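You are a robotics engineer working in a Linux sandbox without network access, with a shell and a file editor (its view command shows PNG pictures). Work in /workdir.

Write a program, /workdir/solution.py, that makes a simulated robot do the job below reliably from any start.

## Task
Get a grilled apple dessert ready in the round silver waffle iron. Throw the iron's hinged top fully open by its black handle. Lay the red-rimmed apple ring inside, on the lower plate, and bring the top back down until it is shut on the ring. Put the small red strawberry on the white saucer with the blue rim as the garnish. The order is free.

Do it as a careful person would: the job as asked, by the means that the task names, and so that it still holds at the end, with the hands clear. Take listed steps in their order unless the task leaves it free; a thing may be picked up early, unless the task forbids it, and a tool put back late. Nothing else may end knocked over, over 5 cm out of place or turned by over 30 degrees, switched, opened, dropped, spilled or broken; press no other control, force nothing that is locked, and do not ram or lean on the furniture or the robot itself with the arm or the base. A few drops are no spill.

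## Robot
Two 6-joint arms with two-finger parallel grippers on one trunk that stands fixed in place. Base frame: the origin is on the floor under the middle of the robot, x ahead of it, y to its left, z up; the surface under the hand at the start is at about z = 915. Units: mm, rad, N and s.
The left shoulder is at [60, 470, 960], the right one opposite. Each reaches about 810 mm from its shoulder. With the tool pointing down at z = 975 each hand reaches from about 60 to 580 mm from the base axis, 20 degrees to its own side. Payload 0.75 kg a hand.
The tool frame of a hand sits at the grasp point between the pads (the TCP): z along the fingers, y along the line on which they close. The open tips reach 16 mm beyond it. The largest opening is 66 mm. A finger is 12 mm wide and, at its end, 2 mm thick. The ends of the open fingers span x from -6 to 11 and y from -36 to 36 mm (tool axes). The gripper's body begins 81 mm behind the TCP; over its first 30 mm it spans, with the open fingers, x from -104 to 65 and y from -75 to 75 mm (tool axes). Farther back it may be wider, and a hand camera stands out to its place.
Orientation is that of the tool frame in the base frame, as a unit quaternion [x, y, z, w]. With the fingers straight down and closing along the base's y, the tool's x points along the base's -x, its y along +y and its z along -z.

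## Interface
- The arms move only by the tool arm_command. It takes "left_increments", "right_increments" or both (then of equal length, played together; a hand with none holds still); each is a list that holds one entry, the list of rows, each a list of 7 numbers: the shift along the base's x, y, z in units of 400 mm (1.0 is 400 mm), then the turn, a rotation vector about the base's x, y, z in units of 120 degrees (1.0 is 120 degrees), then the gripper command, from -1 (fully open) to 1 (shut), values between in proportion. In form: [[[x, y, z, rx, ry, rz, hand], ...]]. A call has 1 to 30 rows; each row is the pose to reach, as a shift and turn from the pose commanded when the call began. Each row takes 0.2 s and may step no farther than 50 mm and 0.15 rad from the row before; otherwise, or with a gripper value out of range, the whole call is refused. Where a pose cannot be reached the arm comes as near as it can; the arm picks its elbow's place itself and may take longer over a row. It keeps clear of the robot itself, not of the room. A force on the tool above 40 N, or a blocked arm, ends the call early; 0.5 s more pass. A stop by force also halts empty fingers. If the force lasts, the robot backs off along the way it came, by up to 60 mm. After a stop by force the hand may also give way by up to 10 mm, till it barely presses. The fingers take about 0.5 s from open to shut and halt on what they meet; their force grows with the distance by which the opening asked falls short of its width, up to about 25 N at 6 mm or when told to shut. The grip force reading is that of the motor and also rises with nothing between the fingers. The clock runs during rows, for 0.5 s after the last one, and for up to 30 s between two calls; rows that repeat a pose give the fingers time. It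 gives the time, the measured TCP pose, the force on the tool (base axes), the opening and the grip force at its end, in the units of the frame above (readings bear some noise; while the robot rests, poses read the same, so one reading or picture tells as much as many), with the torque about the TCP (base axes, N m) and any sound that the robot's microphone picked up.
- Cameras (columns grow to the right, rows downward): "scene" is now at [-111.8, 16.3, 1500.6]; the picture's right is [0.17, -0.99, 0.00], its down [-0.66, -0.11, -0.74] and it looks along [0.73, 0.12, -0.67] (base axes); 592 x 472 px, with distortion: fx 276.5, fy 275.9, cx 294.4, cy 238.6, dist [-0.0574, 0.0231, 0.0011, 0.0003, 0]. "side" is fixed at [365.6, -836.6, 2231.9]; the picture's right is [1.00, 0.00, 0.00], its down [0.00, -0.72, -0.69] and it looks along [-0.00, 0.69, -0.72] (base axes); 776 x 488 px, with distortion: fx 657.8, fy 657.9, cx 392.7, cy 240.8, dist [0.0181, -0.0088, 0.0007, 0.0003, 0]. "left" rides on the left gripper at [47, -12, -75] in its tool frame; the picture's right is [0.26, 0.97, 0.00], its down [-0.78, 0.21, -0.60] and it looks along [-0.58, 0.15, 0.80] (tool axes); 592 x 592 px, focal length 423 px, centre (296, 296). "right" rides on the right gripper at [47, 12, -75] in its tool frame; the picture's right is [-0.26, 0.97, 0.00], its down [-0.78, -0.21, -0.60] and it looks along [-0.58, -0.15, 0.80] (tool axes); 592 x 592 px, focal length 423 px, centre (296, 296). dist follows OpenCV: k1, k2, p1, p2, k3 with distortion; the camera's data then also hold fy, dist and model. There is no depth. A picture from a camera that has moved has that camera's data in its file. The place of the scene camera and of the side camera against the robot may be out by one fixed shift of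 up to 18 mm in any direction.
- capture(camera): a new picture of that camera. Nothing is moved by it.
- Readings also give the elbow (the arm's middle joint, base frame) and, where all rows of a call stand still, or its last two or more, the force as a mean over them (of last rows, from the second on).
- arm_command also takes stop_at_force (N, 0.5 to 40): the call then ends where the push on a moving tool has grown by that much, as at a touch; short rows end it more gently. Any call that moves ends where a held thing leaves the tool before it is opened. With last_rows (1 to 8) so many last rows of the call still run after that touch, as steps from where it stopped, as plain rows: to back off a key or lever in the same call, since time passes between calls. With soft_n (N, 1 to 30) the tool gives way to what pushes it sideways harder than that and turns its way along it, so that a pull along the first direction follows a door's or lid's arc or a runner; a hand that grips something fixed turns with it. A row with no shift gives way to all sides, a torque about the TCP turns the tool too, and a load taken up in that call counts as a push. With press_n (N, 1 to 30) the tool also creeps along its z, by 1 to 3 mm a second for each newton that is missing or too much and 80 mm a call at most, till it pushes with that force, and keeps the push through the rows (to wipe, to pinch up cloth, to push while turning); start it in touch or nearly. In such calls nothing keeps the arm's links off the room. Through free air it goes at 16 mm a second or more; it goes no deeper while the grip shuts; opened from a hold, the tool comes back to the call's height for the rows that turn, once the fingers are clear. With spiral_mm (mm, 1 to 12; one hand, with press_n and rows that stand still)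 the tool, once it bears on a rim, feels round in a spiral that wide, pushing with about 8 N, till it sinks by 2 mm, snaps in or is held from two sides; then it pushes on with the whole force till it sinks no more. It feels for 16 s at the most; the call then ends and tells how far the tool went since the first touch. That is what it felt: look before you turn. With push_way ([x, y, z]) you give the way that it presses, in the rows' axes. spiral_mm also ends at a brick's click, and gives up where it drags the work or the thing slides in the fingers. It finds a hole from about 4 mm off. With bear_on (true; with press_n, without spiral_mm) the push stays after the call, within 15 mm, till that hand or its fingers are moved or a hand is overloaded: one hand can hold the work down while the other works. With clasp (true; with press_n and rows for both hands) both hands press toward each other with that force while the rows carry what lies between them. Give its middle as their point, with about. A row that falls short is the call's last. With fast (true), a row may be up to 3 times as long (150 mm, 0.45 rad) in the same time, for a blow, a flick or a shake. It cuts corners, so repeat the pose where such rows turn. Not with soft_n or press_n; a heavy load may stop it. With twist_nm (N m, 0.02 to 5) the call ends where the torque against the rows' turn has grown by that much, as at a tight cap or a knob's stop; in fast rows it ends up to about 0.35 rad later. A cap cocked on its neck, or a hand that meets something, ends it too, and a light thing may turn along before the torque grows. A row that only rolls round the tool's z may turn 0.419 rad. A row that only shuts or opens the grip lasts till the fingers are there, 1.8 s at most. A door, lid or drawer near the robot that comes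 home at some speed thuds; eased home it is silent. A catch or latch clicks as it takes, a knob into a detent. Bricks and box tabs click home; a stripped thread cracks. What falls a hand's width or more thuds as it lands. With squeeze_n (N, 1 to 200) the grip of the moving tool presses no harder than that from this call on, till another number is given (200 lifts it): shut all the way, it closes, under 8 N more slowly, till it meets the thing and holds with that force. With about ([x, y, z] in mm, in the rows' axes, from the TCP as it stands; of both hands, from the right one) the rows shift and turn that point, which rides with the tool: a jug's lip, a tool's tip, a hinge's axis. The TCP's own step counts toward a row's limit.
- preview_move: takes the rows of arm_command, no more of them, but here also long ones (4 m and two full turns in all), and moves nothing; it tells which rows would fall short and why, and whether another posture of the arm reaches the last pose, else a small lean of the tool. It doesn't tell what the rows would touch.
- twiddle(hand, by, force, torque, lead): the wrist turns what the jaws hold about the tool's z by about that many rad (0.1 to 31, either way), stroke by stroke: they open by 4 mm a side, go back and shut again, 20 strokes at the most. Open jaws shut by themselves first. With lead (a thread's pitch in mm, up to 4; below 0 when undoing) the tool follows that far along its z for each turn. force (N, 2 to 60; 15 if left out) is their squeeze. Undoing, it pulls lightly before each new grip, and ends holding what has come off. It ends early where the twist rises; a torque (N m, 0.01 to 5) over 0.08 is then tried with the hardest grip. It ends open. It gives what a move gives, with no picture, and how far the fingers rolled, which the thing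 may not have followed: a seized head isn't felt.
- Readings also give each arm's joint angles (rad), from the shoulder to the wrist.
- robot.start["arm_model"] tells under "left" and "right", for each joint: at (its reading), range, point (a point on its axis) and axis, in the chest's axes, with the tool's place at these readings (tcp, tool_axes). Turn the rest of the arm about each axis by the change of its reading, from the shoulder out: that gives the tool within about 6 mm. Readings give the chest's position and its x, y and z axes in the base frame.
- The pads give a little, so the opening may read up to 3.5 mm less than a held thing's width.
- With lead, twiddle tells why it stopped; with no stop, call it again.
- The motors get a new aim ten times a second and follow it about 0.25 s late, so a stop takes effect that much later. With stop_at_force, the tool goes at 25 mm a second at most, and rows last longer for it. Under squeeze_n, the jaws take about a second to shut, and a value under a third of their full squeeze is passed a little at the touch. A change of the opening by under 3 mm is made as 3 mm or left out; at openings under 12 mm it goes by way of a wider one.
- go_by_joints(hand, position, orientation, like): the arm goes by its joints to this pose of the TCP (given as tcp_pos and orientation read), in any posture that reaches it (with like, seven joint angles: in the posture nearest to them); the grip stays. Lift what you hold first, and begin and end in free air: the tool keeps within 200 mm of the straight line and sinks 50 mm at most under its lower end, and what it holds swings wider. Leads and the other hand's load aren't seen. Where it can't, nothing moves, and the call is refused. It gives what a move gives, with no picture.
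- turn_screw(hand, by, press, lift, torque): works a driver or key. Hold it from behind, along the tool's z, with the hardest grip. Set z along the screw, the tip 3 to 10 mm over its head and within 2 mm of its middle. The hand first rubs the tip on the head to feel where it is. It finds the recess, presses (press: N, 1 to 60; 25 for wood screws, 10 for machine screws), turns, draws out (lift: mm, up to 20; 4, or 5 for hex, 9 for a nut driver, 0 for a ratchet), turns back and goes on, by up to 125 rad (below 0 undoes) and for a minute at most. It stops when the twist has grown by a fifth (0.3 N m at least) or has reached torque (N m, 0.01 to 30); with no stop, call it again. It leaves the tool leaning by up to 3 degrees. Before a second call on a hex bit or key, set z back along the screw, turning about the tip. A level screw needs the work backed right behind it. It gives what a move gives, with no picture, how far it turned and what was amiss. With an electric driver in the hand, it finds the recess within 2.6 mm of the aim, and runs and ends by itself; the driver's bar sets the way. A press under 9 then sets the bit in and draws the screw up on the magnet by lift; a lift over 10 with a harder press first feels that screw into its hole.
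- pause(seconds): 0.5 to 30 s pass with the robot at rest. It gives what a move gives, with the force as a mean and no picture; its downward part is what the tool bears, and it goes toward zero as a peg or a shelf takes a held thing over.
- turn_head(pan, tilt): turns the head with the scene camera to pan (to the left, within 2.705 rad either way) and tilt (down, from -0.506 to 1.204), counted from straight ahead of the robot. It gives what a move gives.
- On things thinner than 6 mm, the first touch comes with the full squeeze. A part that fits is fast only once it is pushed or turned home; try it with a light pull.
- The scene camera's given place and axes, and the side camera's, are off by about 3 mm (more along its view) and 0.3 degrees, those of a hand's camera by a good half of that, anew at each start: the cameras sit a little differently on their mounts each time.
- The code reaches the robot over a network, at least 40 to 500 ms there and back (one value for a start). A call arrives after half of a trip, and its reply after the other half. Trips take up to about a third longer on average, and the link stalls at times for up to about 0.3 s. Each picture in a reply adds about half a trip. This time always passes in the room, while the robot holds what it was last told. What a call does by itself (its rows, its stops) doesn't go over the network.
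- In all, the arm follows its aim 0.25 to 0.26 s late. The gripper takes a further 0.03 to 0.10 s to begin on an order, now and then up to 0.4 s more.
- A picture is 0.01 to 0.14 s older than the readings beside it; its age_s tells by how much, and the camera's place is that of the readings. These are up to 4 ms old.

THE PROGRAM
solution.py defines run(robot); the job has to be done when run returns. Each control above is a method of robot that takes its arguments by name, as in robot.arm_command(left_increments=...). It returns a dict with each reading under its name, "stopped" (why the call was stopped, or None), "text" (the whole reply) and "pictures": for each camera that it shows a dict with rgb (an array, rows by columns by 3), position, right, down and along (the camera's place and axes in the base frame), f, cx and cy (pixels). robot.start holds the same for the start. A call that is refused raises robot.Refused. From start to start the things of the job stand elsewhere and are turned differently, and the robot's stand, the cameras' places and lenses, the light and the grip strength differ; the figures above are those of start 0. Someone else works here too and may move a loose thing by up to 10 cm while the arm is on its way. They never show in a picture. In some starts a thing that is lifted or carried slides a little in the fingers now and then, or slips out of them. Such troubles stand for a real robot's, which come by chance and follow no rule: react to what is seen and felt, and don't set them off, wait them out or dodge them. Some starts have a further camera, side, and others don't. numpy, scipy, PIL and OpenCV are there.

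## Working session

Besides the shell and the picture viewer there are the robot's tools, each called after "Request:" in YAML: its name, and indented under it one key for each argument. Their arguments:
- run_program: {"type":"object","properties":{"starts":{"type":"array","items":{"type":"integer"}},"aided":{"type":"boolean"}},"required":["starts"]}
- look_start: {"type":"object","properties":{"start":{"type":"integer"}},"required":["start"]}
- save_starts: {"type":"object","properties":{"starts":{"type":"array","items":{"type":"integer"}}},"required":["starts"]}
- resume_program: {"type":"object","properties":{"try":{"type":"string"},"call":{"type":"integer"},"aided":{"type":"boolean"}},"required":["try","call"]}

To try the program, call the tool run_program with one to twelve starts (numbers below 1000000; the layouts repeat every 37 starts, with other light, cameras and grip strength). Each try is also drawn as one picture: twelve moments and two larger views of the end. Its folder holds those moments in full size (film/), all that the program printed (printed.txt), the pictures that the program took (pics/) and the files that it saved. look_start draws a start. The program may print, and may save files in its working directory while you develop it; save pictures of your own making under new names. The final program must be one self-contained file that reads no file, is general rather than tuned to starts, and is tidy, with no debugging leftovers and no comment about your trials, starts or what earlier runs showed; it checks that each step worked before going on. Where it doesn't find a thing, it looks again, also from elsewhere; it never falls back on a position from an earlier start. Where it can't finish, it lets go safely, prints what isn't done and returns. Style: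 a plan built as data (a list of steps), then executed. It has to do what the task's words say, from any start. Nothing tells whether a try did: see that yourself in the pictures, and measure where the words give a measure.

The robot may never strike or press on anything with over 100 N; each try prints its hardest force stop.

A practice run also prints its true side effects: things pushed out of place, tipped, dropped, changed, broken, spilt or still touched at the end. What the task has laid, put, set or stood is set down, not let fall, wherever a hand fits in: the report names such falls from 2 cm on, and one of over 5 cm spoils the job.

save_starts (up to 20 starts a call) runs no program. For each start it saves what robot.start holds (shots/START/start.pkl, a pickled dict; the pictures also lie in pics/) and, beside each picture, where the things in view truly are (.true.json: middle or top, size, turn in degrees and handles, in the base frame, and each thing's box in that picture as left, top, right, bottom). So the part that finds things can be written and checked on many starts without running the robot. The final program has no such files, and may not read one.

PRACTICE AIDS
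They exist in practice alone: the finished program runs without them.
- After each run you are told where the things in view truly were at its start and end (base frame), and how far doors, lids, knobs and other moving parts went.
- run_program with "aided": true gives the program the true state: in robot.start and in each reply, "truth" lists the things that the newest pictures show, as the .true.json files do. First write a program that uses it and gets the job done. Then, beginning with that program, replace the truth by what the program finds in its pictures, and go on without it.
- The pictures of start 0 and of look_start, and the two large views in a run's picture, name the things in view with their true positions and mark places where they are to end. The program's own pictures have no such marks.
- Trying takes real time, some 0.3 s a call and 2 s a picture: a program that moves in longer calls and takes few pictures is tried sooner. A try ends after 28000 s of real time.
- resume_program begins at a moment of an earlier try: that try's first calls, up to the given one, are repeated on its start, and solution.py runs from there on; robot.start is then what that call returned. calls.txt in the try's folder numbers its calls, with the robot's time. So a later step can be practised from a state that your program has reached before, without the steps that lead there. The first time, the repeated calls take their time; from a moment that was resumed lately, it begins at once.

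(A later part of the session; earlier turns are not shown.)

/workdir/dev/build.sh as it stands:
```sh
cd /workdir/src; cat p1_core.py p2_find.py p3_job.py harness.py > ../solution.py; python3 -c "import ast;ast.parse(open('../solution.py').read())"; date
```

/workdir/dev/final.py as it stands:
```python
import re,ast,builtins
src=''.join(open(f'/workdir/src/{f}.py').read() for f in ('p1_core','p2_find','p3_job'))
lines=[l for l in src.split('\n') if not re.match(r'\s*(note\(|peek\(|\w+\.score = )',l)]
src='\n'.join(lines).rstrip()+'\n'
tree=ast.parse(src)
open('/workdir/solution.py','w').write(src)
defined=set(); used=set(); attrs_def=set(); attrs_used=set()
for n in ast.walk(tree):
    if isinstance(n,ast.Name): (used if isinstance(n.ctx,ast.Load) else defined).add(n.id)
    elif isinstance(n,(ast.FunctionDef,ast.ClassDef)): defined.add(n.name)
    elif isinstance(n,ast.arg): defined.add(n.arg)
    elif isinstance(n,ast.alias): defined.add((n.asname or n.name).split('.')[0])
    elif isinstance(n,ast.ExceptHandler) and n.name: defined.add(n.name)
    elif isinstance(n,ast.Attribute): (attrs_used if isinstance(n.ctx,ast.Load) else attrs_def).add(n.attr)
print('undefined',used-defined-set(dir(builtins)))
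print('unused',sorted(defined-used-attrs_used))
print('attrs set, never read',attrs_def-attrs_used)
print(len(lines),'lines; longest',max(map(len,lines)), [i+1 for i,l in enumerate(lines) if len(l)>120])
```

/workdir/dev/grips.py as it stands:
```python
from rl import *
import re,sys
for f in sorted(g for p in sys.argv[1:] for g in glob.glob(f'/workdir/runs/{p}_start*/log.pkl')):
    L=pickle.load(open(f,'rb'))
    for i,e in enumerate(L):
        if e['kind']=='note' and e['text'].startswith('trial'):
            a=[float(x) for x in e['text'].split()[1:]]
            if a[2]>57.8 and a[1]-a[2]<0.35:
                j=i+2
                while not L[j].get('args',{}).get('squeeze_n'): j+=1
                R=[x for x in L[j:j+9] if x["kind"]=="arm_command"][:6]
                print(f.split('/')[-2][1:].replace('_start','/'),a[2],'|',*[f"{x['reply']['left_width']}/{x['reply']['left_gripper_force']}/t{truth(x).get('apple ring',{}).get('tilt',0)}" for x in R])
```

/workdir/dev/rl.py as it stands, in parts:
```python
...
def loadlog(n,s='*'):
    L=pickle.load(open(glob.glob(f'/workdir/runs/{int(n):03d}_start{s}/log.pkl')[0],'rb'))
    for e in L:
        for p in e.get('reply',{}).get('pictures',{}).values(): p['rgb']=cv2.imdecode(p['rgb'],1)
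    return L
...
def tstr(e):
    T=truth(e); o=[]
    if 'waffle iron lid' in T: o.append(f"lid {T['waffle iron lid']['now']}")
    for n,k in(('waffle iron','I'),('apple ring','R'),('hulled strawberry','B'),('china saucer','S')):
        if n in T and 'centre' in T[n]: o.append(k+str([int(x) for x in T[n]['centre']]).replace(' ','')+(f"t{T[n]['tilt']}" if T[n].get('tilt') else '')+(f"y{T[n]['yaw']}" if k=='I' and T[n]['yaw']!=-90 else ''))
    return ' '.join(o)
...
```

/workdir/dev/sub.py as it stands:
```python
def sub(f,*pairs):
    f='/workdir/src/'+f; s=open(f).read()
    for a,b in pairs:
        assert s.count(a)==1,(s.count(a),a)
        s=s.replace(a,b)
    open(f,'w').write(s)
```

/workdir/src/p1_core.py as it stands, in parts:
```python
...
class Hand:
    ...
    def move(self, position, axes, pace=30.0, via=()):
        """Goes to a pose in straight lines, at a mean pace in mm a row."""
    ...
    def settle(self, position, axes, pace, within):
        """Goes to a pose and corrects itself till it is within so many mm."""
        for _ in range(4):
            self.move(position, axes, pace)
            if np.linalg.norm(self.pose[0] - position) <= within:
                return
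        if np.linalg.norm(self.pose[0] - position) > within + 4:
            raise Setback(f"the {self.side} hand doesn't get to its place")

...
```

Request:
run_program:
  starts: [128,50,72,64,61,19]
  aided: true

```text
start 128: the program ran to its end; ended at 230 s after 109 calls; force stops 0; side effects: none; picture: runs/026_start128/film.png
truly, at the start (base frame, mm): waffle iron lid middle [543.0, 410.0, 1001.0], turned to -0.0 degrees (shut 0.0, open 100.0); apple ring middle [366.0, 190.0, 919.0], turned -145.0 degrees; hulled strawberry middle [447.0, 42.0, 930.0], turned -176.0 degrees; china saucer middle [385.0, -170.0, 927.0], turned 134.0 degrees; waffle iron power button middle [421.0, 432.0, 940.0], slid to -0.0 (shut 0.0, open 3.0); waffle iron middle [553.0, 410.0, 957.0], turned -90.0 degrees; frother start button middle [606.0, -560.0, 946.0], slid to -0.0 (shut 0.0, open 3.0); corn cup middle [587.0, -341.0, 953.0], turned -140.0 degrees; spice drawer middle [490.0, -425.0, 777.0], slid to 0.0 (shut 0.0, open 384.0); frother jug middle [680.0, -585.0, 1005.0], turned -90.0 degrees; milk frother middle [666.0, -560.0, 929.0], turned -90.0 degrees; candle drawer middle [490.0, 325.0, 777.0], slid to 0.0 (shut 0.0, open 384.0)
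truly, at the end (base frame, mm): waffle iron lid middle [543.0, 410.0, 1001.0], turned to -0.0 degrees (shut 0.0, open 100.0); apple ring middle [553.0, 407.0, 970.0], turned -100.0 degrees; hulled strawberry middle [386.0, -171.0, 939.0], turned 175.0 degrees; china saucer middle [385.0, -170.0, 927.0], turned 134.0 degrees; waffle iron power button middle [421.0, 432.0, 940.0], slid to -0.0 (shut 0.0, open 3.0); waffle iron middle [553.0, 410.0, 957.0], turned -90.0 degrees; frother start button middle [606.0, -560.0, 946.0], slid to -0.0 (shut 0.0, open 3.0)
truly, parts that move: waffle iron lid turns from 0 (shut) to 100 (open) degrees: -0 at the start, -0 to 100 on the way, -0 at the end; waffle iron power button slides from 0 (shut) to 3 (open) mm: -0 at the start, -0 to -0 on the way, -0 at the end; frother start button slides from 0 (shut) to 3 (open) mm: -0 at the start, -0 to -0 on the way, -0 at the end; spice drawer slides from 0 (shut) to 384 (open) mm: 0 at the start, 0 to 0 on the way, 0 at the end; candle drawer slides from 0 (shut) to 384 (open) mm: 0 at the start, 0 to 0 on the way, 0 at the end; popper power button slides from 0 (shut) to 3 (open) mm: -0 at the start, -0 to -0 on the way, -0 at the end; popper hood turns from 0 (shut) to 110 (open) degrees: -0 at the start, -0 to -0 on the way, -0 at the end
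The dessert is ready.

start 50: the program ran to its end; ended at 284 s after 129 calls; force stops 0; side effects: none; picture: runs/026_start50/film.png
truly, at the start (base frame, mm): waffle iron lid middle [543.0, 310.0, 1001.0], turned to -0.0 degrees (shut 0.0, open 100.0); apple ring middle [308.0, -35.0, 919.0], turned -77.0 degrees; hulled strawberry middle [424.0, -24.0, 930.0], turned -64.0 degrees; china saucer middle [425.0, -287.0, 927.0], turned 8.0 degrees; waffle iron power button middle [421.0, 332.0, 940.0], slid to -0.0 (shut 0.0, open 3.0); corn cup middle [587.0, -441.0, 953.0], turned -140.0 degrees; waffle iron middle [553.0, 310.0, 957.0], turned -90.0 degrees; frother start button middle [606.0, -660.0, 946.0], slid to -0.0 (shut 0.0, open 3.0); spice drawer middle [490.0, -525.0, 777.0], slid to 0.0 (shut 0.0, open 384.0)
truly, at the end (base frame, mm): waffle iron lid middle [542.0, 310.0, 1001.0], turned to -0.0 degrees (shut 0.0, open 100.0); apple ring middle [554.0, 311.0, 970.0], turned -42.0 degrees; hulled strawberry middle [427.0, -285.0, 939.0], turned -89.0 degrees; china saucer middle [425.0, -287.0, 927.0], turned 8.0 degrees; waffle iron power button middle [421.0, 334.0, 940.0], slid to -0.0 (shut 0.0, open 3.0)
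truly, parts that move: waffle iron lid turns from 0 (shut) to 100 (open) degrees: -0 at the start, -0 to 100 on the way, -0 at the end; waffle iron power button slides from 0 (shut) to 3 (open) mm: -0 at the start, -0 to -0 on the way, -0 at the end; frother start button slides from 0 (shut) to 3 (open) mm: -0 at the start, -0 to -0 on the way, -0 at the end; spice drawer slides from 0 (shut) to 384 (open) mm: 0 at the start, 0 to 0 on the way, 0 at the end; popper power button slides from 0 (shut) to 3 (open) mm: -0 at the start, -0 to -0 on the way, -0 at the end; popper hood turns from 0 (shut) to 110 (open) degrees: -0 at the start, -0 to -0 on the way, -0 at the end; candle drawer slides from 0 (shut) to 384 (open) mm: 0 at the start, 0 to 0 on the way, 0 at the end
To throw the iron open: the left hand doesn't get to its place
The dessert is ready.

start 72: the program ran to its end; ended at 209 s after 101 calls; force stops 0; side effects: none; picture: runs/026_start72/film.png
truly, at the start (base frame, mm): waffle iron lid middle [593.0, 360.0, 1001.0], turned to -0.0 degrees (shut 0.0, open 100.0); apple ring middle [558.0, 152.0, 919.0], turned -29.0 degrees; hulled strawberry middle [359.0, 74.0, 930.0], turned 81.0 degrees; china saucer middle [484.0, -53.0, 927.0], turned 19.0 degrees; waffle iron power button middle [471.0, 382.0, 940.0], slid to -0.0 (shut 0.0, open 3.0); waffle iron middle [603.0, 360.0, 957.0], turned -90.0 degrees; corn cup middle [637.0, -391.0, 953.0], turned -140.0 degrees; frother start button middle [656.0, -610.0, 946.0], slid to -0.0 (shut 0.0, open 3.0); spice drawer middle [540.0, -475.0, 777.0], slid to 0.0 (shut 0.0, open 384.0)
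truly, at the end (base frame, mm): waffle iron lid middle [593.0, 360.0, 1001.0], turned to -0.0 degrees (shut 0.0, open 100.0); apple ring middle [607.0, 361.0, 970.0], turned 2.0 degrees; hulled strawberry middle [483.0, -52.0, 939.0], turned 64.0 degrees; china saucer middle [484.0, -53.0, 927.0], turned 19.0 degrees; waffle iron power button middle [471.0, 382.0, 940.0], slid to -0.0 (shut 0.0, open 3.0)
truly, parts that move: waffle iron lid turns from 0 (shut) to 100 (open) degrees: -0 at the start, -0 to 100 on the way, -0 at the end; waffle iron power button slides from 0 (shut) to 3 (open) mm: -0 at the start, -0 to -0 on the way, -0 at the end; frother start button slides from 0 (shut) to 3 (open) mm: -0 at the start, -0 to -0 on the way, -0 at the end; spice drawer slides from 0 (shut) to 384 (open) mm: 0 at the start, 0 to 0 on the way, 0 at the end; popper power button slides from 0 (shut) to 3 (open) mm: -0 at the start, -0 to -0 on the way, -0 at the end; candle drawer slides from 0 (shut) to 384 (open) mm: 0 at the start, 0 to 0 on the way, 0 at the end; popper hood turns from 0 (shut) to 110 (open) degrees: -0 at the start, -0 to -0 on the way, -0 at the end
The dessert is ready.

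start 64: the program ran to its end; ended at 234 s after 108 calls; force stops 0; side effects: none; picture: runs/026_start64/film.png
truly, at the start (base frame, mm): waffle iron lid middle [543.0, 310.0, 1001.0], turned to -0.0 degrees (shut 0.0, open 100.0); apple ring middle [302.0, 39.0, 919.0], turned -18.0 degrees; hulled strawberry middle [396.0, -107.0, 930.0], turned -102.0 degrees; china saucer middle [405.0, -301.0, 927.0], turned -23.0 degrees; waffle iron power button middle [421.0, 332.0, 940.0], slid to -0.0 (shut 0.0, open 3.0); corn cup middle [587.0, -441.0, 953.0], turned -140.0 degrees; waffle iron middle [553.0, 310.0, 957.0], turned -90.0 degrees; frother start button middle [606.0, -660.0, 946.0], slid to -0.0 (shut 0.0, open 3.0); spice drawer middle [490.0, -525.0, 777.0], slid to 0.0 (shut 0.0, open 384.0)
truly, at the end (base frame, mm): waffle iron lid middle [543.0, 310.0, 1001.0], turned to -0.0 degrees (shut 0.0, open 100.0); apple ring middle [554.0, 312.0, 970.0], turned 35.0 degrees; hulled strawberry middle [406.0, -301.0, 939.0], turned -123.0 degrees; china saucer middle [405.0, -301.0, 927.0], turned -23.0 degrees; waffle iron power button middle [421.0, 332.0, 940.0], slid to -0.0 (shut 0.0, open 3.0); corn cup middle [587.0, -441.0, 953.0], turned -140.0 degrees
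truly, parts that move: waffle iron lid turns from 0 (shut) to 100 (open) degrees: -0 at the start, -0 to 100 on the way, -0 at the end; waffle iron power button slides from 0 (shut) to 3 (open) mm: -0 at the start, -0 to -0 on the way, -0 at the end; frother start button slides from 0 (shut) to 3 (open) mm: -0 at the start, -0 to -0 on the way, -0 at the end; spice drawer slides from 0 (shut) to 384 (open) mm: 0 at the start, 0 to 0 on the way, 0 at the end; popper power button slides from 0 (shut) to 3 (open) mm: -0 at the start, -0 to -0 on the way, -0 at the end; popper hood turns from 0 (shut) to 110 (open) degrees: -0 at the start, -0 to -0 on the way, -0 at the end; candle drawer slides from 0 (shut) to 384 (open) mm: 0 at the start, 0 to 0 on the way, 0 at the end
The dessert is ready.

start 61: the program ran to its end; ended at 255 s after 118 calls; force stops 0; side effects: none; picture: runs/026_start61/film.png
truly, at the start (base frame, mm): waffle iron lid middle [543.0, 310.0, 1001.0], turned to -0.0 degrees (shut 0.0, open 100.0); apple ring middle [503.0, 95.0, 919.0], turned 176.0 degrees; hulled strawberry middle [416.0, 33.0, 930.0], turned -98.0 degrees; china saucer middle [476.0, -145.0, 927.0], turned -83.0 degrees; waffle iron power button middle [421.0, 332.0, 940.0], slid to -0.0 (shut 0.0, open 3.0); corn cup middle [587.0, -441.0, 953.0], turned -140.0 degrees; waffle iron middle [553.0, 310.0, 957.0], turned -90.0 degrees; frother start button middle [606.0, -660.0, 946.0], slid to -0.0 (shut 0.0, open 3.0); spice drawer middle [490.0, -525.0, 777.0], slid to 0.0 (shut 0.0, open 384.0)
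truly, at the end (base frame, mm): waffle iron lid middle [543.0, 310.0, 1001.0], turned to -0.0 degrees (shut 0.0, open 100.0); apple ring middle [552.0, 310.0, 970.0], turned -176.0 degrees; hulled strawberry middle [477.0, -146.0, 939.0], turned -115.0 degrees; china saucer middle [476.0, -145.0, 927.0], turned -83.0 degrees; waffle iron power button middle [421.0, 332.0, 940.0], slid to -0.0 (shut 0.0, open 3.0)
truly, parts that move: waffle iron lid turns from 0 (shut) to 100 (open) degrees: -0 at the start, -0 to 100 on the way, -0 at the end; waffle iron power button slides from 0 (shut) to 3 (open) mm: -0 at the start, -0 to -0 on the way, -0 at the end; frother start button slides from 0 (shut) to 3 (open) mm: -0 at the start, -0 to -0 on the way, -0 at the end; spice drawer slides from 0 (shut) to 384 (open) mm: 0 at the start, 0 to 0 on the way, 0 at the end; popper power button slides from 0 (shut) to 3 (open) mm: -0 at the start, -0 to -0 on the way, -0 at the end; candle drawer slides from 0 (shut) to 384 (open) mm: 0 at the start, 0 to 0 on the way, 0 at the end; popper hood turns from 0 (shut) to 110 (open) degrees: -0 at the start, -0 to -0 on the way, -0 at the end
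The dessert is ready.

start 19: the program ran to its end; ended at 234 s after 119 calls; force stops 0; side effects: none; picture: runs/026_start19/film.png
truly, at the start (base frame, mm): waffle iron lid middle [543.0, 260.0, 1001.0], turned to -0.0 degrees (shut 0.0, open 100.0); apple ring middle [453.0, -134.0, 919.0], turned 92.0 degrees; hulled strawberry middle [387.0, -48.0, 930.0], turned -152.0 degrees; china saucer middle [363.0, -311.0, 927.0], turned 55.0 degrees; waffle iron power button middle [421.0, 282.0, 940.0], slid to -0.0 (shut 0.0, open 3.0); corn cup middle [587.0, -491.0, 953.0], turned -140.0 degrees; waffle iron middle [553.0, 260.0, 957.0], turned -90.0 degrees; spice drawer middle [490.0, -575.0, 777.0], slid to 0.0 (shut 0.0, open 384.0); frother start button middle [606.0, -710.0, 946.0], slid to -0.0 (shut 0.0, open 3.0); popper power button middle [654.0, -258.0, 984.0], slid to -0.0 (shut 0.0, open 3.0)
truly, at the end (base frame, mm): waffle iron lid middle [543.0, 260.0, 1001.0], turned to -0.0 degrees (shut 0.0, open 100.0); apple ring middle [557.0, 259.0, 970.0], turned 135.0 degrees; hulled strawberry middle [364.0, -310.0, 939.0], turned -177.0 degrees; china saucer middle [363.0, -311.0, 927.0], turned 55.0 degrees; waffle iron power button middle [421.0, 282.0, 940.0], slid to -0.0 (shut 0.0, open 3.0); corn cup middle [587.0, -491.0, 953.0], turned -140.0 degrees
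truly, parts that move: waffle iron lid turns from 0 (shut) to 100 (open) degrees: -0 at the start, -0 to 100 on the way, -0 at the end; waffle iron power button slides from 0 (shut) to 3 (open) mm: -0 at the start, -0 to -0 on the way, -0 at the end; spice drawer slides from 0 (shut) to 384 (open) mm: 0 at the start, 0 to 0 on the way, 0 at the end; frother start button slides from 0 (shut) to 3 (open) mm: -0 at the start, -0 to -0 on the way, -0 at the end; popper power button slides from 0 (shut) to 3 (open) mm: -0 at the start, -0 to -0 on the way, -0 at the end; candle drawer slides from 0 (shut) to 384 (open) mm: 0 at the start, 0 to 0 on the way, 0 at the end; popper hood turns from 0 (shut) to 110 (open) degrees: -0 at the start, -0 to -0 on the way, -0 at the end
The dessert is ready.
```

```bash
cd /workdir/dev; cp final_v2.py ../solution.py; python3 grips.py 026; python3 rep.py 26 | grep -v "^ "
```

```text
26/128 59.2 | 62.0/4.6/t0 61.2/7.4/t0 61.2/7.8/t1 61.2/7.3/t0 61.2/7.1/t0 61.0/7.6/t0
26/19 58.7 | 60.6/4.4/t1 59.8/7.2/t1 59.8/7.3/t1 59.8/7.3/t2 59.8/7.5/t1 59.8/6.5/t0
26/50 59.1 | 61.8/4.0/t0 61.0/6.5/t0 61.0/6.8/t0 61.0/7.5/t0 61.0/7.4/t1 61.0/6.9/t0
26/61 58.4 | 62.0/4.5/t0 61.1/7.5/t0 61.1/7.5/t0 61.1/7.7/t0 61.1/7.7/t0 61.1/8.0/t0
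26/64 58.2 | 61.8/4.1/t0 61.0/7.2/t0 61.0/7.4/t0 60.9/6.8/t1 60.9/6.9/t0 60.9/6.5/t0
26/72 59.8 | 61.2/3.6/t0 60.0/8.1/t0 60.0/8.6/t0 60.0/8.3/t0 60.0/8.2/t0 59.8/7.5/t0
026_start128 F26 irontilt1 drops[('h', 0, 0, 0), ('a', 0, 0, 0)] looks[3, 14] bar [17.8, 17.8, 17.8, 17.5, 17.8, 18.0, 17.8, 17.8]
026_start19 F28 irontilt1 drops[('h', 0, 1, 2), ('a', 0, 1, 0)] looks[3, 16] bar [17.8, 17.6, 17.8, 15.0, 17.4, 14.4, 17.8, 17.3]
026_start50 F27 irontilt1 drops[('h', 1, 0, 1), ('a', 0, 0, 0)] looks[4, 16] bar [17.8, 15.4, 15.4, 14.3, 17.8, 14.6, 17.8, 15.4]
026_start61 F25 irontilt1 drops[('h', 0, 1, 1), ('a', 0, 0, 0)] looks[3, 15] bar [17.8, 17.8, 16.8, 14.2, 17.8, 17.8, 17.8, 17.8]
026_start64 F26 irontilt1 drops[('h', 0, 0, 0), ('a', 0, 0, 0)] looks[3, 14] bar [17.8, 17.8, 17.8, 14.7, 17.8, 17.9, 17.8, 17.9]
026_start72 F27 irontilt2 drops[('h', 0, 0, 0), ('a', 0, 0, 0)] looks[4, 13] bar [15.6, 14.9, 14.9, 13.4, 18.0, 17.8, 17.8, 17.8]
```

```bash
cd /workdir/dev; python3 - <<'EOF'
from rl import *
L=loadlog(26,50)
i=[k for k,e in enumerate(L) if e['kind']=='note' and 'TROUBLE' in e['text']][0]
for k in range(i-14,i+22):
    e=L[k]
    if e['kind']=='note': print(k,e['text'][:80])
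    elif e['kind']=='arm_command': print(k,*((e['goal'][0].round(),e['pose'][0]-e['goal'][0]) if 'goal' in e else ()),np.round(e['reply']['left_wrist_force']),e['reply']['left_width'],tstr(e).split(' R')[0])
EOF
```

```text
53 [ 9. -4. -1.] 15.4 lid 51.0 I[552,310,957]
54 [ 673.  303. 1248.] [-0.1 -1.2 -1.3] [-17.   8.  -8.] 14.3 lid 89.8 I[552,310,957]
55 [-1.  0. -1.] 38.1 lid 89.9 I[552,310,957]
56 [ 638.  305. 1258.] [ 1.2 -0.1 -3.4] [18. -7.  6.] 38.1 lid 89.9 I[552,310,957]
57 [ 638.  305. 1254.] [-0.3 -2.6 -2.3] [18. -8.  8.] 38.1 lid 89.9 I[552,310,957]
59 bar [ 668.6  301.  1248. ] 0.71941614
60 angle 89.3 [ 0.2 -2.   1. ]
61 [ 626.  303. 1255.] [-0.2 -1.6 -1.4] [18. -7.  6.] 38.1 lid 89.9 I[552,310,957]
62 [16. -8.  7.] 10.3 lid 89.9 I[552,310,957]
63 [ 641.  302. 1253.] [ 1.2 -2.8 -6.1] [-16.   6.  -7.] 10.3 lid 89.9 I[552,310,957]
64 [ 641.  302. 1253.] [-1.  -2.5  0.9] [ 5. -1. -5.] 10.3 lid 89.9 I[552,310,957]
65 [ 641.  302. 1253.] [ 1.6 -1.5 -5.3] [ 0. -1.  6.] 10.3 lid 89.9 I[552,310,957]
66 [ 641.  302. 1253.] [ 1.1 -2.  -6.3] [12. -3.  2.] 10.3 lid 89.9 I[552,310,957]
67 TROUBLE the left hand doesn't get to its place
68 [ 16. -10.   6.] 25.1 lid 89.9 I[552,310,957]
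69 [ 572.  303. 1262.] [ 0.5 -0.2 -1.2] [15. -5.  6.] 25.1 lid 89.9 I[552,310,957]
70 [ 312.  264. 1185.] [ 0.6 -0.5 -0.3] [ 10. -10.   9.] 25.1 lid 89.9 I[552,310,957]
71 [  9. -10.  11.] 65.9 lid 89.9 I[552,310,957]
73 iron [array([555.4, 303.7,   0.1]), np.float64(92.8888888888889)] [0.07, 0.49]
74 [ 3. -3. -2.] 38.1 lid 89.9 I[552,310,957]
75 [ 537.  309. 1272.] [ 1.7 -0.2 -2.7] [-1. -4.  6.] 38.1 lid 89.9 I[552,310,957]
76 [ 639.  306. 1254.] [ 0.8 -0.5 -2.1] [-16.   5.  -7.] 38.1 lid 89.9 I[552,310,957]
78 bar [ 669.3  300.6 1248.8] 0.74212754
79 angle 90.0 [-0.2 -3.3  1.8]
80 [ 626.  302. 1256.] [-0.2 -0.5 -0.4] [18. -6.  7.] 38.1 lid 89.9 I[552,310,957]
81 [13. -7.  4.] 8.1 lid 89.9 I[552,310,957]
82 [ 641.  302. 1254.] [-0.6 -0.9 -1.9] [-15.   5.  -6.] 8.1 lid 89.9 I[552,310,957]
83 [ 694.  302. 1244.] [-0.6 -1.6 -1.4] [ 0. -3.  6.] 8.1 lid 100.0 I[553,310,958]t1
84 [ 676.  302. 1246.] [-0.4 -1.4 -2.1] [20. -7.  4.] 8.1 lid 100.0 I[552,310,957]
85 [11. -4. -1.] 38.1 lid 100.0 I[552,310,957]
86 [ 670.  302. 1247.] [-0.5 -1.6 -0.8] [20. -8.  4.] 38.1 lid 100.0 I[552,310,957]
88 bar [ 713.   300.2 1243.8] 0.7073552
```

```bash
cd /workdir/dev; python3 - <<'EOF'
from sub import sub
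sub('p1_core.py',('''        for _ in range(4):
            self.move(position, axes, pace)''','''        for _ in range(6):
            self.move(position, axes, pace)'''))
EOF
python3 final.py; cp ../solution.py final_v3.py
```

```text
undefined set()
unused ['_', '__init__', 'run']
attrs set, never read set()
1289 lines; longest 120 []
```

Request:
run_program:
  starts: [135,136,137,138,139,140,141,142,143,144,145,146]

```text
start 135: the program ran to its end; ended at 279 s after 134 calls; force stops 0; side effects: none; picture: runs/027_start135/film.png
truly, at the start (base frame, mm): waffle iron lid middle [543.0, 310.0, 1001.0], turned to -0.0 degrees (shut 0.0, open 100.0); apple ring middle [503.0, 95.0, 919.0], turned 176.0 degrees; hulled strawberry middle [416.0, 33.0, 930.0], turned -98.0 degrees; china saucer middle [476.0, -145.0, 927.0], turned -83.0 degrees; waffle iron power button middle [421.0, 332.0, 940.0], slid to -0.0 (shut 0.0, open 3.0); corn cup middle [587.0, -441.0, 953.0], turned -140.0 degrees; waffle iron middle [553.0, 310.0, 957.0], turned -90.0 degrees; frother start button middle [606.0, -660.0, 946.0], slid to -0.0 (shut 0.0, open 3.0); spice drawer middle [490.0, -525.0, 777.0], slid to 0.0 (shut 0.0, open 384.0)
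truly, at the end (base frame, mm): waffle iron lid middle [543.0, 310.0, 1001.0], turned to -0.0 degrees (shut 0.0, open 100.0); apple ring middle [554.0, 311.0, 970.0], turned 180.0 degrees; hulled strawberry middle [475.0, -144.0, 939.0], turned -114.0 degrees; china saucer middle [476.0, -145.0, 927.0], turned -83.0 degrees; waffle iron power button middle [421.0, 332.0, 940.0], slid to -0.0 (shut 0.0, open 3.0)
truly, parts that move: waffle iron lid turns from 0 (shut) to 100 (open) degrees: -0 at the start, -0 to 100 on the way, -0 at the end; waffle iron power button slides from 0 (shut) to 3 (open) mm: -0 at the start, -0 to -0 on the way, -0 at the end; frother start button slides from 0 (shut) to 3 (open) mm: -0 at the start, -0 to -0 on the way, -0 at the end; spice drawer slides from 0 (shut) to 384 (open) mm: 0 at the start, 0 to 0 on the way, 0 at the end; popper power button slides from 0 (shut) to 3 (open) mm: -0 at the start, -0 to -0 on the way, -0 at the end; candle drawer slides from 0 (shut) to 384 (open) mm: 0 at the start, 0 to 0 on the way, 0 at the end; popper hood turns from 0 (shut) to 110 (open) degrees: -0 at the start, -0 to -0 on the way, -0 at the end
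The dessert is ready.

start 136: the program ran to its end; ended at 199 s after 101 calls; force stops 0; side effects: none; picture: runs/027_start136/film.png
truly, at the start (base frame, mm): waffle iron lid middle [543.0, 410.0, 1001.0], turned to -0.0 degrees (shut 0.0, open 100.0); apple ring middle [441.0, 126.0, 919.0], turned -37.0 degrees; hulled strawberry middle [317.0, 145.0, 930.0], turned -74.0 degrees; china saucer middle [434.0, -151.0, 927.0], turned 144.0 degrees; waffle iron power button middle [421.0, 432.0, 940.0], slid to -0.0 (shut 0.0, open 3.0); waffle iron middle [553.0, 410.0, 957.0], turned -90.0 degrees; frother start button middle [606.0, -560.0, 946.0], slid to -0.0 (shut 0.0, open 3.0); corn cup middle [587.0, -341.0, 953.0], turned -140.0 degrees; frother jug middle [680.0, -585.0, 1005.0], turned -90.0 degrees; spice drawer middle [490.0, -425.0, 777.0], slid to 0.0 (shut 0.0, open 384.0); milk frother middle [666.0, -560.0, 929.0], turned -90.0 degrees; candle drawer middle [490.0, 325.0, 777.0], slid to 0.0 (shut 0.0, open 384.0)
truly, at the end (base frame, mm): waffle iron lid middle [543.0, 410.0, 1001.0], turned to -0.0 degrees (shut 0.0, open 100.0); apple ring middle [554.0, 410.0, 970.0], turned 7.0 degrees; hulled strawberry middle [431.0, -154.0, 939.0], turned -101.0 degrees; china saucer middle [434.0, -151.0, 927.0], turned 144.0 degrees; waffle iron power button middle [421.0, 432.0, 940.0], slid to -0.0 (shut 0.0, open 3.0); waffle iron middle [552.0, 410.0, 957.0], turned -90.0 degrees; frother start button middle [606.0, -560.0, 946.0], slid to -0.0 (shut 0.0, open 3.0)
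truly, parts that move: waffle iron lid turns from 0 (shut) to 100 (open) degrees: -0 at the start, -0 to 100 on the way, -0 at the end; waffle iron power button slides from 0 (shut) to 3 (open) mm: -0 at the start, -0 to -0 on the way, -0 at the end; frother start button slides from 0 (shut) to 3 (open) mm: -0 at the start, -0 to -0 on the way, -0 at the end; spice drawer slides from 0 (shut) to 384 (open) mm: 0 at the start, 0 to 0 on the way, 0 at the end; candle drawer slides from 0 (shut) to 384 (open) mm: 0 at the start, 0 to 0 on the way, 0 at the end; popper power button slides from 0 (shut) to 3 (open) mm: -0 at the start, -0 to -0 on the way, -0 at the end; popper hood turns from 0 (shut) to 110 (open) degrees: -0 at the start, -0 to -0 on the way, -0 at the end
The dessert is ready.

start 137: the program ran to its end; ended at 232 s after 116 calls; force stops 0; side effects: none; picture: runs/027_start137/film.png
truly, at the start (base frame, mm): waffle iron lid middle [593.0, 360.0, 1001.0], turned to -0.0 degrees (shut 0.0, open 100.0); apple ring middle [366.0, 143.0, 919.0], turned 126.0 degrees; hulled strawberry middle [523.0, 24.0, 930.0], turned -128.0 degrees; china saucer middle [470.0, -163.0, 927.0], turned -34.0 degrees; waffle iron power button middle [471.0, 382.0, 940.0], slid to -0.0 (shut 0.0, open 3.0); waffle iron middle [603.0, 360.0, 957.0], turned -90.0 degrees; corn cup middle [637.0, -391.0, 953.0], turned -140.0 degrees; frother start button middle [656.0, -610.0, 946.0], slid to -0.0 (shut 0.0, open 3.0); spice drawer middle [540.0, -475.0, 777.0], slid to 0.0 (shut 0.0, open 384.0)
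truly, at the end (base frame, mm): waffle iron lid middle [592.0, 360.0, 1001.0], turned to -0.0 degrees (shut 0.0, open 100.0); apple ring middle [602.0, 362.0, 970.0], turned 151.0 degrees; hulled strawberry middle [466.0, -167.0, 939.0], turned -138.0 degrees; china saucer middle [470.0, -163.0, 927.0], turned -34.0 degrees; waffle iron power button middle [470.0, 383.0, 940.0], slid to -0.0 (shut 0.0, open 3.0)
truly, parts that move: waffle iron lid turns from 0 (shut) to 100 (open) degrees: -0 at the start, -0 to 100 on the way, -0 at the end; waffle iron power button slides from 0 (shut) to 3 (open) mm: -0 at the start, -0 to -0 on the way, -0 at the end; frother start button slides from 0 (shut) to 3 (open) mm: -0 at the start, -0 to -0 on the way, -0 at the end; spice drawer slides from 0 (shut) to 384 (open) mm: 0 at the start, 0 to 0 on the way, 0 at the end; popper power button slides from 0 (shut) to 3 (open) mm: -0 at the start, -0 to -0 on the way, -0 at the end; popper hood turns from 0 (shut) to 110 (open) degrees: -0 at the start, -0 to -0 on the way, -0 at the end; candle drawer slides from 0 (shut) to 384 (open) mm: 0 at the start, 0 to 0 on the way, 0 at the end
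The dessert is ready.

start 138: the program ran to its end; ended at 209 s after 104 calls; force stops 0; side effects: none; picture: runs/027_start138/film.png
truly, at the start (base frame, mm): waffle iron lid middle [543.0, 310.0, 1001.0], turned to -0.0 degrees (shut 0.0, open 100.0); apple ring middle [302.0, 39.0, 919.0], turned -18.0 degrees; hulled strawberry middle [396.0, -107.0, 930.0], turned -102.0 degrees; china saucer middle [405.0, -301.0, 927.0], turned -23.0 degrees; waffle iron power button middle [421.0, 332.0, 940.0], slid to -0.0 (shut 0.0, open 3.0); corn cup middle [587.0, -441.0, 953.0], turned -140.0 degrees; waffle iron middle [553.0, 310.0, 957.0], turned -90.0 degrees; frother start button middle [606.0, -660.0, 946.0], slid to -0.0 (shut 0.0, open 3.0); spice drawer middle [490.0, -525.0, 777.0], slid to 0.0 (shut 0.0, open 384.0)
truly, at the end (base frame, mm): waffle iron lid middle [543.0, 310.0, 1001.0], turned to -0.0 degrees (shut 0.0, open 100.0); apple ring middle [553.0, 313.0, 970.0], turned 35.0 degrees; hulled strawberry middle [406.0, -302.0, 939.0], turned -123.0 degrees; china saucer middle [405.0, -301.0, 927.0], turned -23.0 degrees; waffle iron power button middle [421.0, 332.0, 940.0], slid to -0.0 (shut 0.0, open 3.0); corn cup middle [587.0, -441.0, 953.0], turned -140.0 degrees
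truly, parts that move: waffle iron lid turns from 0 (shut) to 100 (open) degrees: -0 at the start, -0 to 100 on the way, -0 at the end; waffle iron power button slides from 0 (shut) to 3 (open) mm: -0 at the start, -0 to -0 on the way, -0 at the end; frother start button slides from 0 (shut) to 3 (open) mm: -0 at the start, -0 to -0 on the way, -0 at the end; spice drawer slides from 0 (shut) to 384 (open) mm: 0 at the start, 0 to 0 on the way, 0 at the end; popper power button slides from 0 (shut) to 3 (open) mm: -0 at the start, -0 to -0 on the way, -0 at the end; popper hood turns from 0 (shut) to 110 (open) degrees: -0 at the start, -0 to -0 on the way, -0 at the end; candle drawer slides from 0 (shut) to 384 (open) mm: 0 at the start, 0 to 0 on the way, 0 at the end
The dessert is ready.

start 139: the program ran to its end; ended at 208 s after 106 calls; force stops 0; side effects: none; picture: runs/027_start139/film.png
truly, at the start (base frame, mm): waffle iron lid middle [543.0, 310.0, 1001.0], turned to -0.0 degrees (shut 0.0, open 100.0); apple ring middle [367.0, 75.0, 919.0], turned 128.0 degrees; hulled strawberry middle [474.0, -94.0, 930.0], turned -69.0 degrees; china saucer middle [389.0, -277.0, 927.0], turned 160.0 degrees; waffle iron power button middle [421.0, 332.0, 940.0], slid to -0.0 (shut 0.0, open 3.0); corn cup middle [587.0, -441.0, 953.0], turned -140.0 degrees; waffle iron middle [553.0, 310.0, 957.0], turned -90.0 degrees; frother start button middle [606.0, -660.0, 946.0], slid to -0.0 (shut 0.0, open 3.0); spice drawer middle [490.0, -525.0, 777.0], slid to 0.0 (shut 0.0, open 384.0)
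truly, at the end (base frame, mm): waffle iron lid middle [543.0, 310.0, 1001.0], turned to -0.0 degrees (shut 0.0, open 100.0); apple ring middle [554.0, 309.0, 970.0], turned 171.0 degrees; hulled strawberry middle [392.0, -276.0, 939.0], turned -82.0 degrees; china saucer middle [389.0, -277.0, 927.0], turned 160.0 degrees; waffle iron power button middle [421.0, 332.0, 940.0], slid to -0.0 (shut 0.0, open 3.0)
truly, parts that move: waffle iron lid turns from 0 (shut) to 100 (open) degrees: -0 at the start, -0 to 100 on the way, -0 at the end; waffle iron power button slides from 0 (shut) to 3 (open) mm: -0 at the start, -0 to -0 on the way, -0 at the end; frother start button slides from 0 (shut) to 3 (open) mm: -0 at the start, -0 to -0 on the way, -0 at the end; spice drawer slides from 0 (shut) to 384 (open) mm: 0 at the start, 0 to 0 on the way, 0 at the end; popper power button slides from 0 (shut) to 3 (open) mm: -0 at the start, -0 to -0 on the way, -0 at the end; popper hood turns from 0 (shut) to 110 (open) degrees: -0 at the start, -0 to -0 on the way, -0 at the end; candle drawer slides from 0 (shut) to 384 (open) mm: 0 at the start, 0 to 0 on the way, 0 at the end
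The dessert is ready.

start 140: the program ran to its end; ended at 221 s after 107 calls; force stops 0; side effects: none; picture: runs/027_start140/film.png
truly, at the start (base frame, mm): waffle iron lid middle [543.0, 310.0, 1001.0], turned to -0.0 degrees (shut 0.0, open 100.0); apple ring middle [341.0, 184.0, 919.0], turned 0.0 degrees; hulled strawberry middle [472.0, -87.0, 930.0], turned 82.0 degrees; china saucer middle [377.0, -352.0, 927.0], turned 11.0 degrees; waffle iron power button middle [421.0, 332.0, 940.0], slid to -0.0 (shut 0.0, open 3.0); corn cup middle [587.0, -441.0, 953.0], turned -140.0 degrees; waffle iron middle [553.0, 310.0, 957.0], turned -90.0 degrees; frother start button middle [606.0, -660.0, 946.0], slid to -0.0 (shut 0.0, open 3.0); spice drawer middle [490.0, -525.0, 777.0], slid to 0.0 (shut 0.0, open 384.0)
truly, at the end (base frame, mm): waffle iron lid middle [543.0, 310.0, 1001.0], turned to -0.0 degrees (shut 0.0, open 100.0); apple ring middle [554.0, 311.0, 970.0], turned 35.0 degrees; hulled strawberry middle [379.0, -351.0, 939.0], turned 59.0 degrees; china saucer middle [377.0, -352.0, 927.0], turned 11.0 degrees; waffle iron power button middle [421.0, 332.0, 940.0], slid to -0.0 (shut 0.0, open 3.0)
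truly, parts that move: waffle iron lid turns from 0 (shut) to 100 (open) degrees: -0 at the start, -0 to 100 on the way, -0 at the end; waffle iron power button slides from 0 (shut) to 3 (open) mm: -0 at the start, -0 to -0 on the way, -0 at the end; frother start button slides from 0 (shut) to 3 (open) mm: -0 at the start, -0 to -0 on the way, -0 at the end; spice drawer slides from 0 (shut) to 384 (open) mm: 0 at the start, 0 to 0 on the way, 0 at the end; popper power button slides from 0 (shut) to 3 (open) mm: -0 at the start, -0 to -0 on the way, -0 at the end; popper hood turns from 0 (shut) to 110 (open) degrees: -0 at the start, -0 to -0 on the way, -0 at the end; candle drawer slides from 0 (shut) to 384 (open) mm: 0 at the start, 0 to 0 on the way, 0 at the end
The dessert is ready.

start 141: the program ran to its end; ended at 408 s after 184 calls; force stops 0; side effects: none; picture: runs/027_start141/film.png
truly, at the start (base frame, mm): waffle iron lid middle [543.0, 210.0, 1001.0], turned to -0.0 degrees (shut 0.0, open 100.0); apple ring middle [356.0, -52.0, 919.0], turned -3.0 degrees; hulled strawberry middle [450.0, -185.0, 930.0], turned -88.0 degrees; china saucer middle [456.0, -311.0, 927.0], turned -102.0 degrees; waffle iron power button middle [421.0, 232.0, 940.0], slid to -0.0 (shut 0.0, open 3.0); corn cup middle [587.0, -541.0, 953.0], turned -140.0 degrees; waffle iron middle [553.0, 210.0, 957.0], turned -90.0 degrees; popper power button middle [654.0, -308.0, 984.0], slid to -0.0 (shut 0.0, open 3.0); stand mixer beater middle [570.0, 800.0, 1046.0], turned to 0.0 degrees (shut 0.0, open 180.0); mixer bowl middle [570.0, 782.0, 1031.0], turned -90.0 degrees
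truly, at the end (base frame, mm): waffle iron lid middle [543.0, 210.0, 1001.0], turned to -0.0 degrees (shut 0.0, open 100.0); apple ring middle [554.0, 211.0, 970.0], turned 25.0 degrees; hulled strawberry middle [456.0, -309.0, 939.0], turned -104.0 degrees; china saucer middle [456.0, -311.0, 927.0], turned -102.0 degrees; corn cup middle [587.0, -541.0, 953.0], turned -140.0 degrees; waffle iron power button middle [421.0, 231.0, 940.0], slid to -0.0 (shut 0.0, open 3.0)
truly, parts that move: waffle iron lid turns from 0 (shut) to 100 (open) degrees: -0 at the start, -0 to 100 on the way, -0 at the end; waffle iron power button slides from 0 (shut) to 3 (open) mm: -0 at the start, -0 to -0 on the way, -0 at the end; popper power button slides from 0 (shut) to 3 (open) mm: -0 at the start, -0 to -0 on the way, -0 at the end; stand mixer beater turns from 0 (shut) to 180 (open) degrees: 0 at the start, 0 to 0 on the way, 0 at the end; popper hood turns from 0 (shut) to 110 (open) degrees: -0 at the start, -0 to -0 on the way, -0 at the end; candle drawer slides from 0 (shut) to 384 (open) mm: 0 at the start, 0 to 0 on the way, 0 at the end; spice drawer slides from 0 (shut) to 384 (open) mm: 0 at the start, 0 to 0 on the way, 0 at the end
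To lay the ring on the plate: the apple ring isn't in the fingers
While getting clear: the apple ring isn't in the fingers
The dessert is ready.

start 142: the program ran to its end; ended at 255 s after 106 calls; force stops 0; side effects: none; picture: runs/027_start142/film.png
truly, at the start (base frame, mm): waffle iron lid middle [593.0, 360.0, 1001.0], turned to -0.0 degrees (shut 0.0, open 100.0); apple ring middle [535.0, 149.0, 919.0], turned 148.0 degrees; hulled strawberry middle [351.0, -25.0, 930.0], turned -163.0 degrees; china saucer middle [420.0, -204.0, 927.0], turned 19.0 degrees; waffle iron power button middle [471.0, 382.0, 940.0], slid to -0.0 (shut 0.0, open 3.0); waffle iron middle [603.0, 360.0, 957.0], turned -90.0 degrees; corn cup middle [637.0, -391.0, 953.0], turned -140.0 degrees; frother start button middle [656.0, -610.0, 946.0], slid to -0.0 (shut 0.0, open 3.0); spice drawer middle [540.0, -475.0, 777.0], slid to 0.0 (shut 0.0, open 384.0)
truly, at the end (base frame, mm): waffle iron lid middle [593.0, 360.0, 1001.0], turned to -0.0 degrees (shut 0.0, open 100.0); apple ring middle [603.0, 357.0, 970.0], turned 180.0 degrees; hulled strawberry middle [420.0, -203.0, 939.0], turned 176.0 degrees; china saucer middle [420.0, -204.0, 927.0], turned 19.0 degrees; waffle iron power button middle [471.0, 382.0, 940.0], slid to -0.0 (shut 0.0, open 3.0)
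truly, parts that move: waffle iron lid turns from 0 (shut) to 100 (open) degrees: -0 at the start, -0 to 100 on the way, -0 at the end; waffle iron power button slides from 0 (shut) to 3 (open) mm: -0 at the start, -0 to -0 on the way, -0 at the end; frother start button slides from 0 (shut) to 3 (open) mm: -0 at the start, -0 to -0 on the way, -0 at the end; spice drawer slides from 0 (shut) to 384 (open) mm: 0 at the start, 0 to 0 on the way, 0 at the end; popper power button slides from 0 (shut) to 3 (open) mm: -0 at the start, -0 to -0 on the way, -0 at the end; candle drawer slides from 0 (shut) to 384 (open) mm: 0 at the start, 0 to 0 on the way, 0 at the end; popper hood turns from 0 (shut) to 110 (open) degrees: -0 at the start, -0 to -0 on the way, -0 at the end
The dessert is ready.

start 143: the program ran to its end; ended at 258 s after 126 calls; force stops 0; side effects: none; picture: runs/027_start143/film.png
truly, at the start (base frame, mm): waffle iron lid middle [543.0, 260.0, 1001.0], turned to -0.0 degrees (shut 0.0, open 100.0); apple ring middle [358.0, 138.0, 919.0], turned -111.0 degrees; hulled strawberry middle [504.0, -136.0, 930.0], turned -109.0 degrees; china saucer middle [329.0, -252.0, 927.0], turned -8.0 degrees; waffle iron power button middle [421.0, 282.0, 940.0], slid to -0.0 (shut 0.0, open 3.0); corn cup middle [587.0, -491.0, 953.0], turned -140.0 degrees; waffle iron middle [553.0, 260.0, 957.0], turned -90.0 degrees; spice drawer middle [490.0, -575.0, 777.0], slid to 0.0 (shut 0.0, open 384.0); frother start button middle [606.0, -710.0, 946.0], slid to -0.0 (shut 0.0, open 3.0); popper power button middle [654.0, -258.0, 984.0], slid to -0.0 (shut 0.0, open 3.0)
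truly, at the end (base frame, mm): waffle iron lid middle [543.0, 260.0, 1001.0], turned to -0.0 degrees (shut 0.0, open 100.0); apple ring middle [554.0, 260.0, 970.0], turned -82.0 degrees; hulled strawberry middle [330.0, -251.0, 939.0], turned -107.0 degrees; china saucer middle [329.0, -252.0, 927.0], turned -8.0 degrees; waffle iron power button middle [421.0, 282.0, 940.0], slid to -0.0 (shut 0.0, open 3.0); corn cup middle [587.0, -491.0, 953.0], turned -140.0 degrees
truly, parts that move: waffle iron lid turns from 0 (shut) to 100 (open) degrees: -0 at the start, -0 to 100 on the way, -0 at the end; waffle iron power button slides from 0 (shut) to 3 (open) mm: -0 at the start, -0 to -0 on the way, -0 at the end; spice drawer slides from 0 (shut) to 384 (open) mm: 0 at the start, 0 to 0 on the way, 0 at the end; frother start button slides from 0 (shut) to 3 (open) mm: -0 at the start, -0 to -0 on the way, -0 at the end; popper power button slides from 0 (shut) to 3 (open) mm: -0 at the start, -0 to -0 on the way, -0 at the end; popper hood turns from 0 (shut) to 110 (open) degrees: -0 at the start, -0 to -0 on the way, -0 at the end; candle drawer slides from 0 (shut) to 384 (open) mm: 0 at the start, 0 to 0 on the way, 0 at the end
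The dessert is ready.

start 144: the program ran to its end; ended at 215 s after 113 calls; force stops 0; side effects: none; picture: runs/027_start144/film.png
truly, at the start (base frame, mm): waffle iron lid middle [543.0, 310.0, 1001.0], turned to -0.0 degrees (shut 0.0, open 100.0); apple ring middle [311.0, 40.0, 919.0], turned 75.0 degrees; hulled strawberry middle [485.0, -64.0, 930.0], turned 55.0 degrees; china saucer middle [428.0, -249.0, 927.0], turned -145.0 degrees; waffle iron power button middle [421.0, 332.0, 940.0], slid to -0.0 (shut 0.0, open 3.0); corn cup middle [587.0, -441.0, 953.0], turned -140.0 degrees; waffle iron middle [553.0, 310.0, 957.0], turned -90.0 degrees; frother start button middle [606.0, -660.0, 946.0], slid to -0.0 (shut 0.0, open 3.0); spice drawer middle [490.0, -525.0, 777.0], slid to 0.0 (shut 0.0, open 384.0)
truly, at the end (base frame, mm): waffle iron lid middle [543.0, 310.0, 1001.0], turned to -0.0 degrees (shut 0.0, open 100.0); apple ring middle [553.0, 312.0, 970.0], turned 108.0 degrees; hulled strawberry middle [430.0, -247.0, 939.0], turned 42.0 degrees; china saucer middle [428.0, -249.0, 927.0], turned -145.0 degrees; waffle iron power button middle [421.0, 332.0, 940.0], slid to -0.0 (shut 0.0, open 3.0)
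truly, parts that move: waffle iron lid turns from 0 (shut) to 100 (open) degrees: -0 at the start, -0 to 100 on the way, -0 at the end; waffle iron power button slides from 0 (shut) to 3 (open) mm: -0 at the start, -0 to -0 on the way, -0 at the end; frother start button slides from 0 (shut) to 3 (open) mm: -0 at the start, -0 to -0 on the way, -0 at the end; spice drawer slides from 0 (shut) to 384 (open) mm: 0 at the start, 0 to 0 on the way, 0 at the end; popper hood turns from 0 (shut) to 110 (open) degrees: -0 at the start, -0 to -0 on the way, -0 at the end; candle drawer slides from 0 (shut) to 384 (open) mm: 0 at the start, 0 to 0 on the way, 0 at the end; popper power button slides from 0 (shut) to 3 (open) mm: -0 at the start, -0 to -0 on the way, -0 at the end
The dessert is ready.

start 145: the program ran to its end; ended at 265 s after 143 calls; force stops 0; side effects: none; picture: runs/027_start145/film.png
truly, at the start (base frame, mm): waffle iron lid middle [543.0, 310.0, 1001.0], turned to -0.0 degrees (shut 0.0, open 100.0); apple ring middle [425.0, 33.0, 919.0], turned 93.0 degrees; hulled strawberry middle [351.0, -9.0, 930.0], turned -100.0 degrees; china saucer middle [380.0, -332.0, 927.0], turned 179.0 degrees; waffle iron power button middle [421.0, 332.0, 940.0], slid to -0.0 (shut 0.0, open 3.0); corn cup middle [587.0, -441.0, 953.0], turned -140.0 degrees; waffle iron middle [553.0, 310.0, 957.0], turned -90.0 degrees; frother start button middle [606.0, -660.0, 946.0], slid to -0.0 (shut 0.0, open 3.0); spice drawer middle [490.0, -525.0, 777.0], slid to 0.0 (shut 0.0, open 384.0)
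truly, at the end (base frame, mm): waffle iron lid middle [543.0, 310.0, 1001.0], turned to -0.0 degrees (shut 0.0, open 100.0); apple ring middle [562.0, 309.0, 970.0], turned 108.0 degrees; hulled strawberry middle [384.0, -329.0, 939.0], turned -133.0 degrees; china saucer middle [380.0, -332.0, 927.0], turned 179.0 degrees; waffle iron power button middle [421.0, 332.0, 940.0], slid to -0.0 (shut 0.0, open 3.0)
truly, parts that move: waffle iron lid turns from 0 (shut) to 100 (open) degrees: -0 at the start, -0 to 100 on the way, -0 at the end; waffle iron power button slides from 0 (shut) to 3 (open) mm: -0 at the start, -0 to -0 on the way, -0 at the end; frother start button slides from 0 (shut) to 3 (open) mm: -0 at the start, -0 to -0 on the way, -0 at the end; spice drawer slides from 0 (shut) to 384 (open) mm: 0 at the start, 0 to 0 on the way, 0 at the end; popper power button slides from 0 (shut) to 3 (open) mm: -0 at the start, -0 to -0 on the way, -0 at the end; candle drawer slides from 0 (shut) to 384 (open) mm: 0 at the start, 0 to 0 on the way, 0 at the end; popper hood turns from 0 (shut) to 110 (open) degrees: -0 at the start, -0 to -0 on the way, -0 at the end
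The dessert is ready.

start 146: the program ran to its end; ended at 233 s after 111 calls; force stops 0; side effects: none; picture: runs/027_start146/film.png
truly, at the start (base frame, mm): waffle iron lid middle [593.0, 360.0, 1001.0], turned to -0.0 degrees (shut 0.0, open 100.0); apple ring middle [558.0, 152.0, 919.0], turned -29.0 degrees; hulled strawberry middle [359.0, 74.0, 930.0], turned 81.0 degrees; china saucer middle [484.0, -53.0, 927.0], turned 19.0 degrees; waffle iron power button middle [471.0, 382.0, 940.0], slid to -0.0 (shut 0.0, open 3.0); waffle iron middle [603.0, 360.0, 957.0], turned -90.0 degrees; corn cup middle [637.0, -391.0, 953.0], turned -140.0 degrees; frother start button middle [656.0, -610.0, 946.0], slid to -0.0 (shut 0.0, open 3.0); spice drawer middle [540.0, -475.0, 777.0], slid to 0.0 (shut 0.0, open 384.0)
truly, at the end (base frame, mm): waffle iron lid middle [592.0, 359.0, 1001.0], turned to -0.0 degrees (shut 0.0, open 100.0); apple ring middle [601.0, 360.0, 970.0], turned 0.0 degrees; hulled strawberry middle [482.0, -54.0, 939.0], turned 64.0 degrees; china saucer middle [484.0, -53.0, 927.0], turned 19.0 degrees; waffle iron power button middle [471.0, 384.0, 940.0], slid to -0.0 (shut 0.0, open 3.0)
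truly, parts that move: waffle iron lid turns from 0 (shut) to 100 (open) degrees: -0 at the start, -0 to 100 on the way, -0 at the end; waffle iron power button slides from 0 (shut) to 3 (open) mm: -0 at the start, -0 to -0 on the way, -0 at the end; frother start button slides from 0 (shut) to 3 (open) mm: -0 at the start, -0 to -0 on the way, -0 at the end; spice drawer slides from 0 (shut) to 384 (open) mm: 0 at the start, 0 to 0 on the way, 0 at the end; popper power button slides from 0 (shut) to 3 (open) mm: -0 at the start, -0 to -0 on the way, -0 at the end; candle drawer slides from 0 (shut) to 384 (open) mm: 0 at the start, 0 to 0 on the way, 0 at the end; popper hood turns from 0 (shut) to 110 (open) degrees: -0 at the start, -0 to -0 on the way, -0 at the end
The dessert is ready.
```

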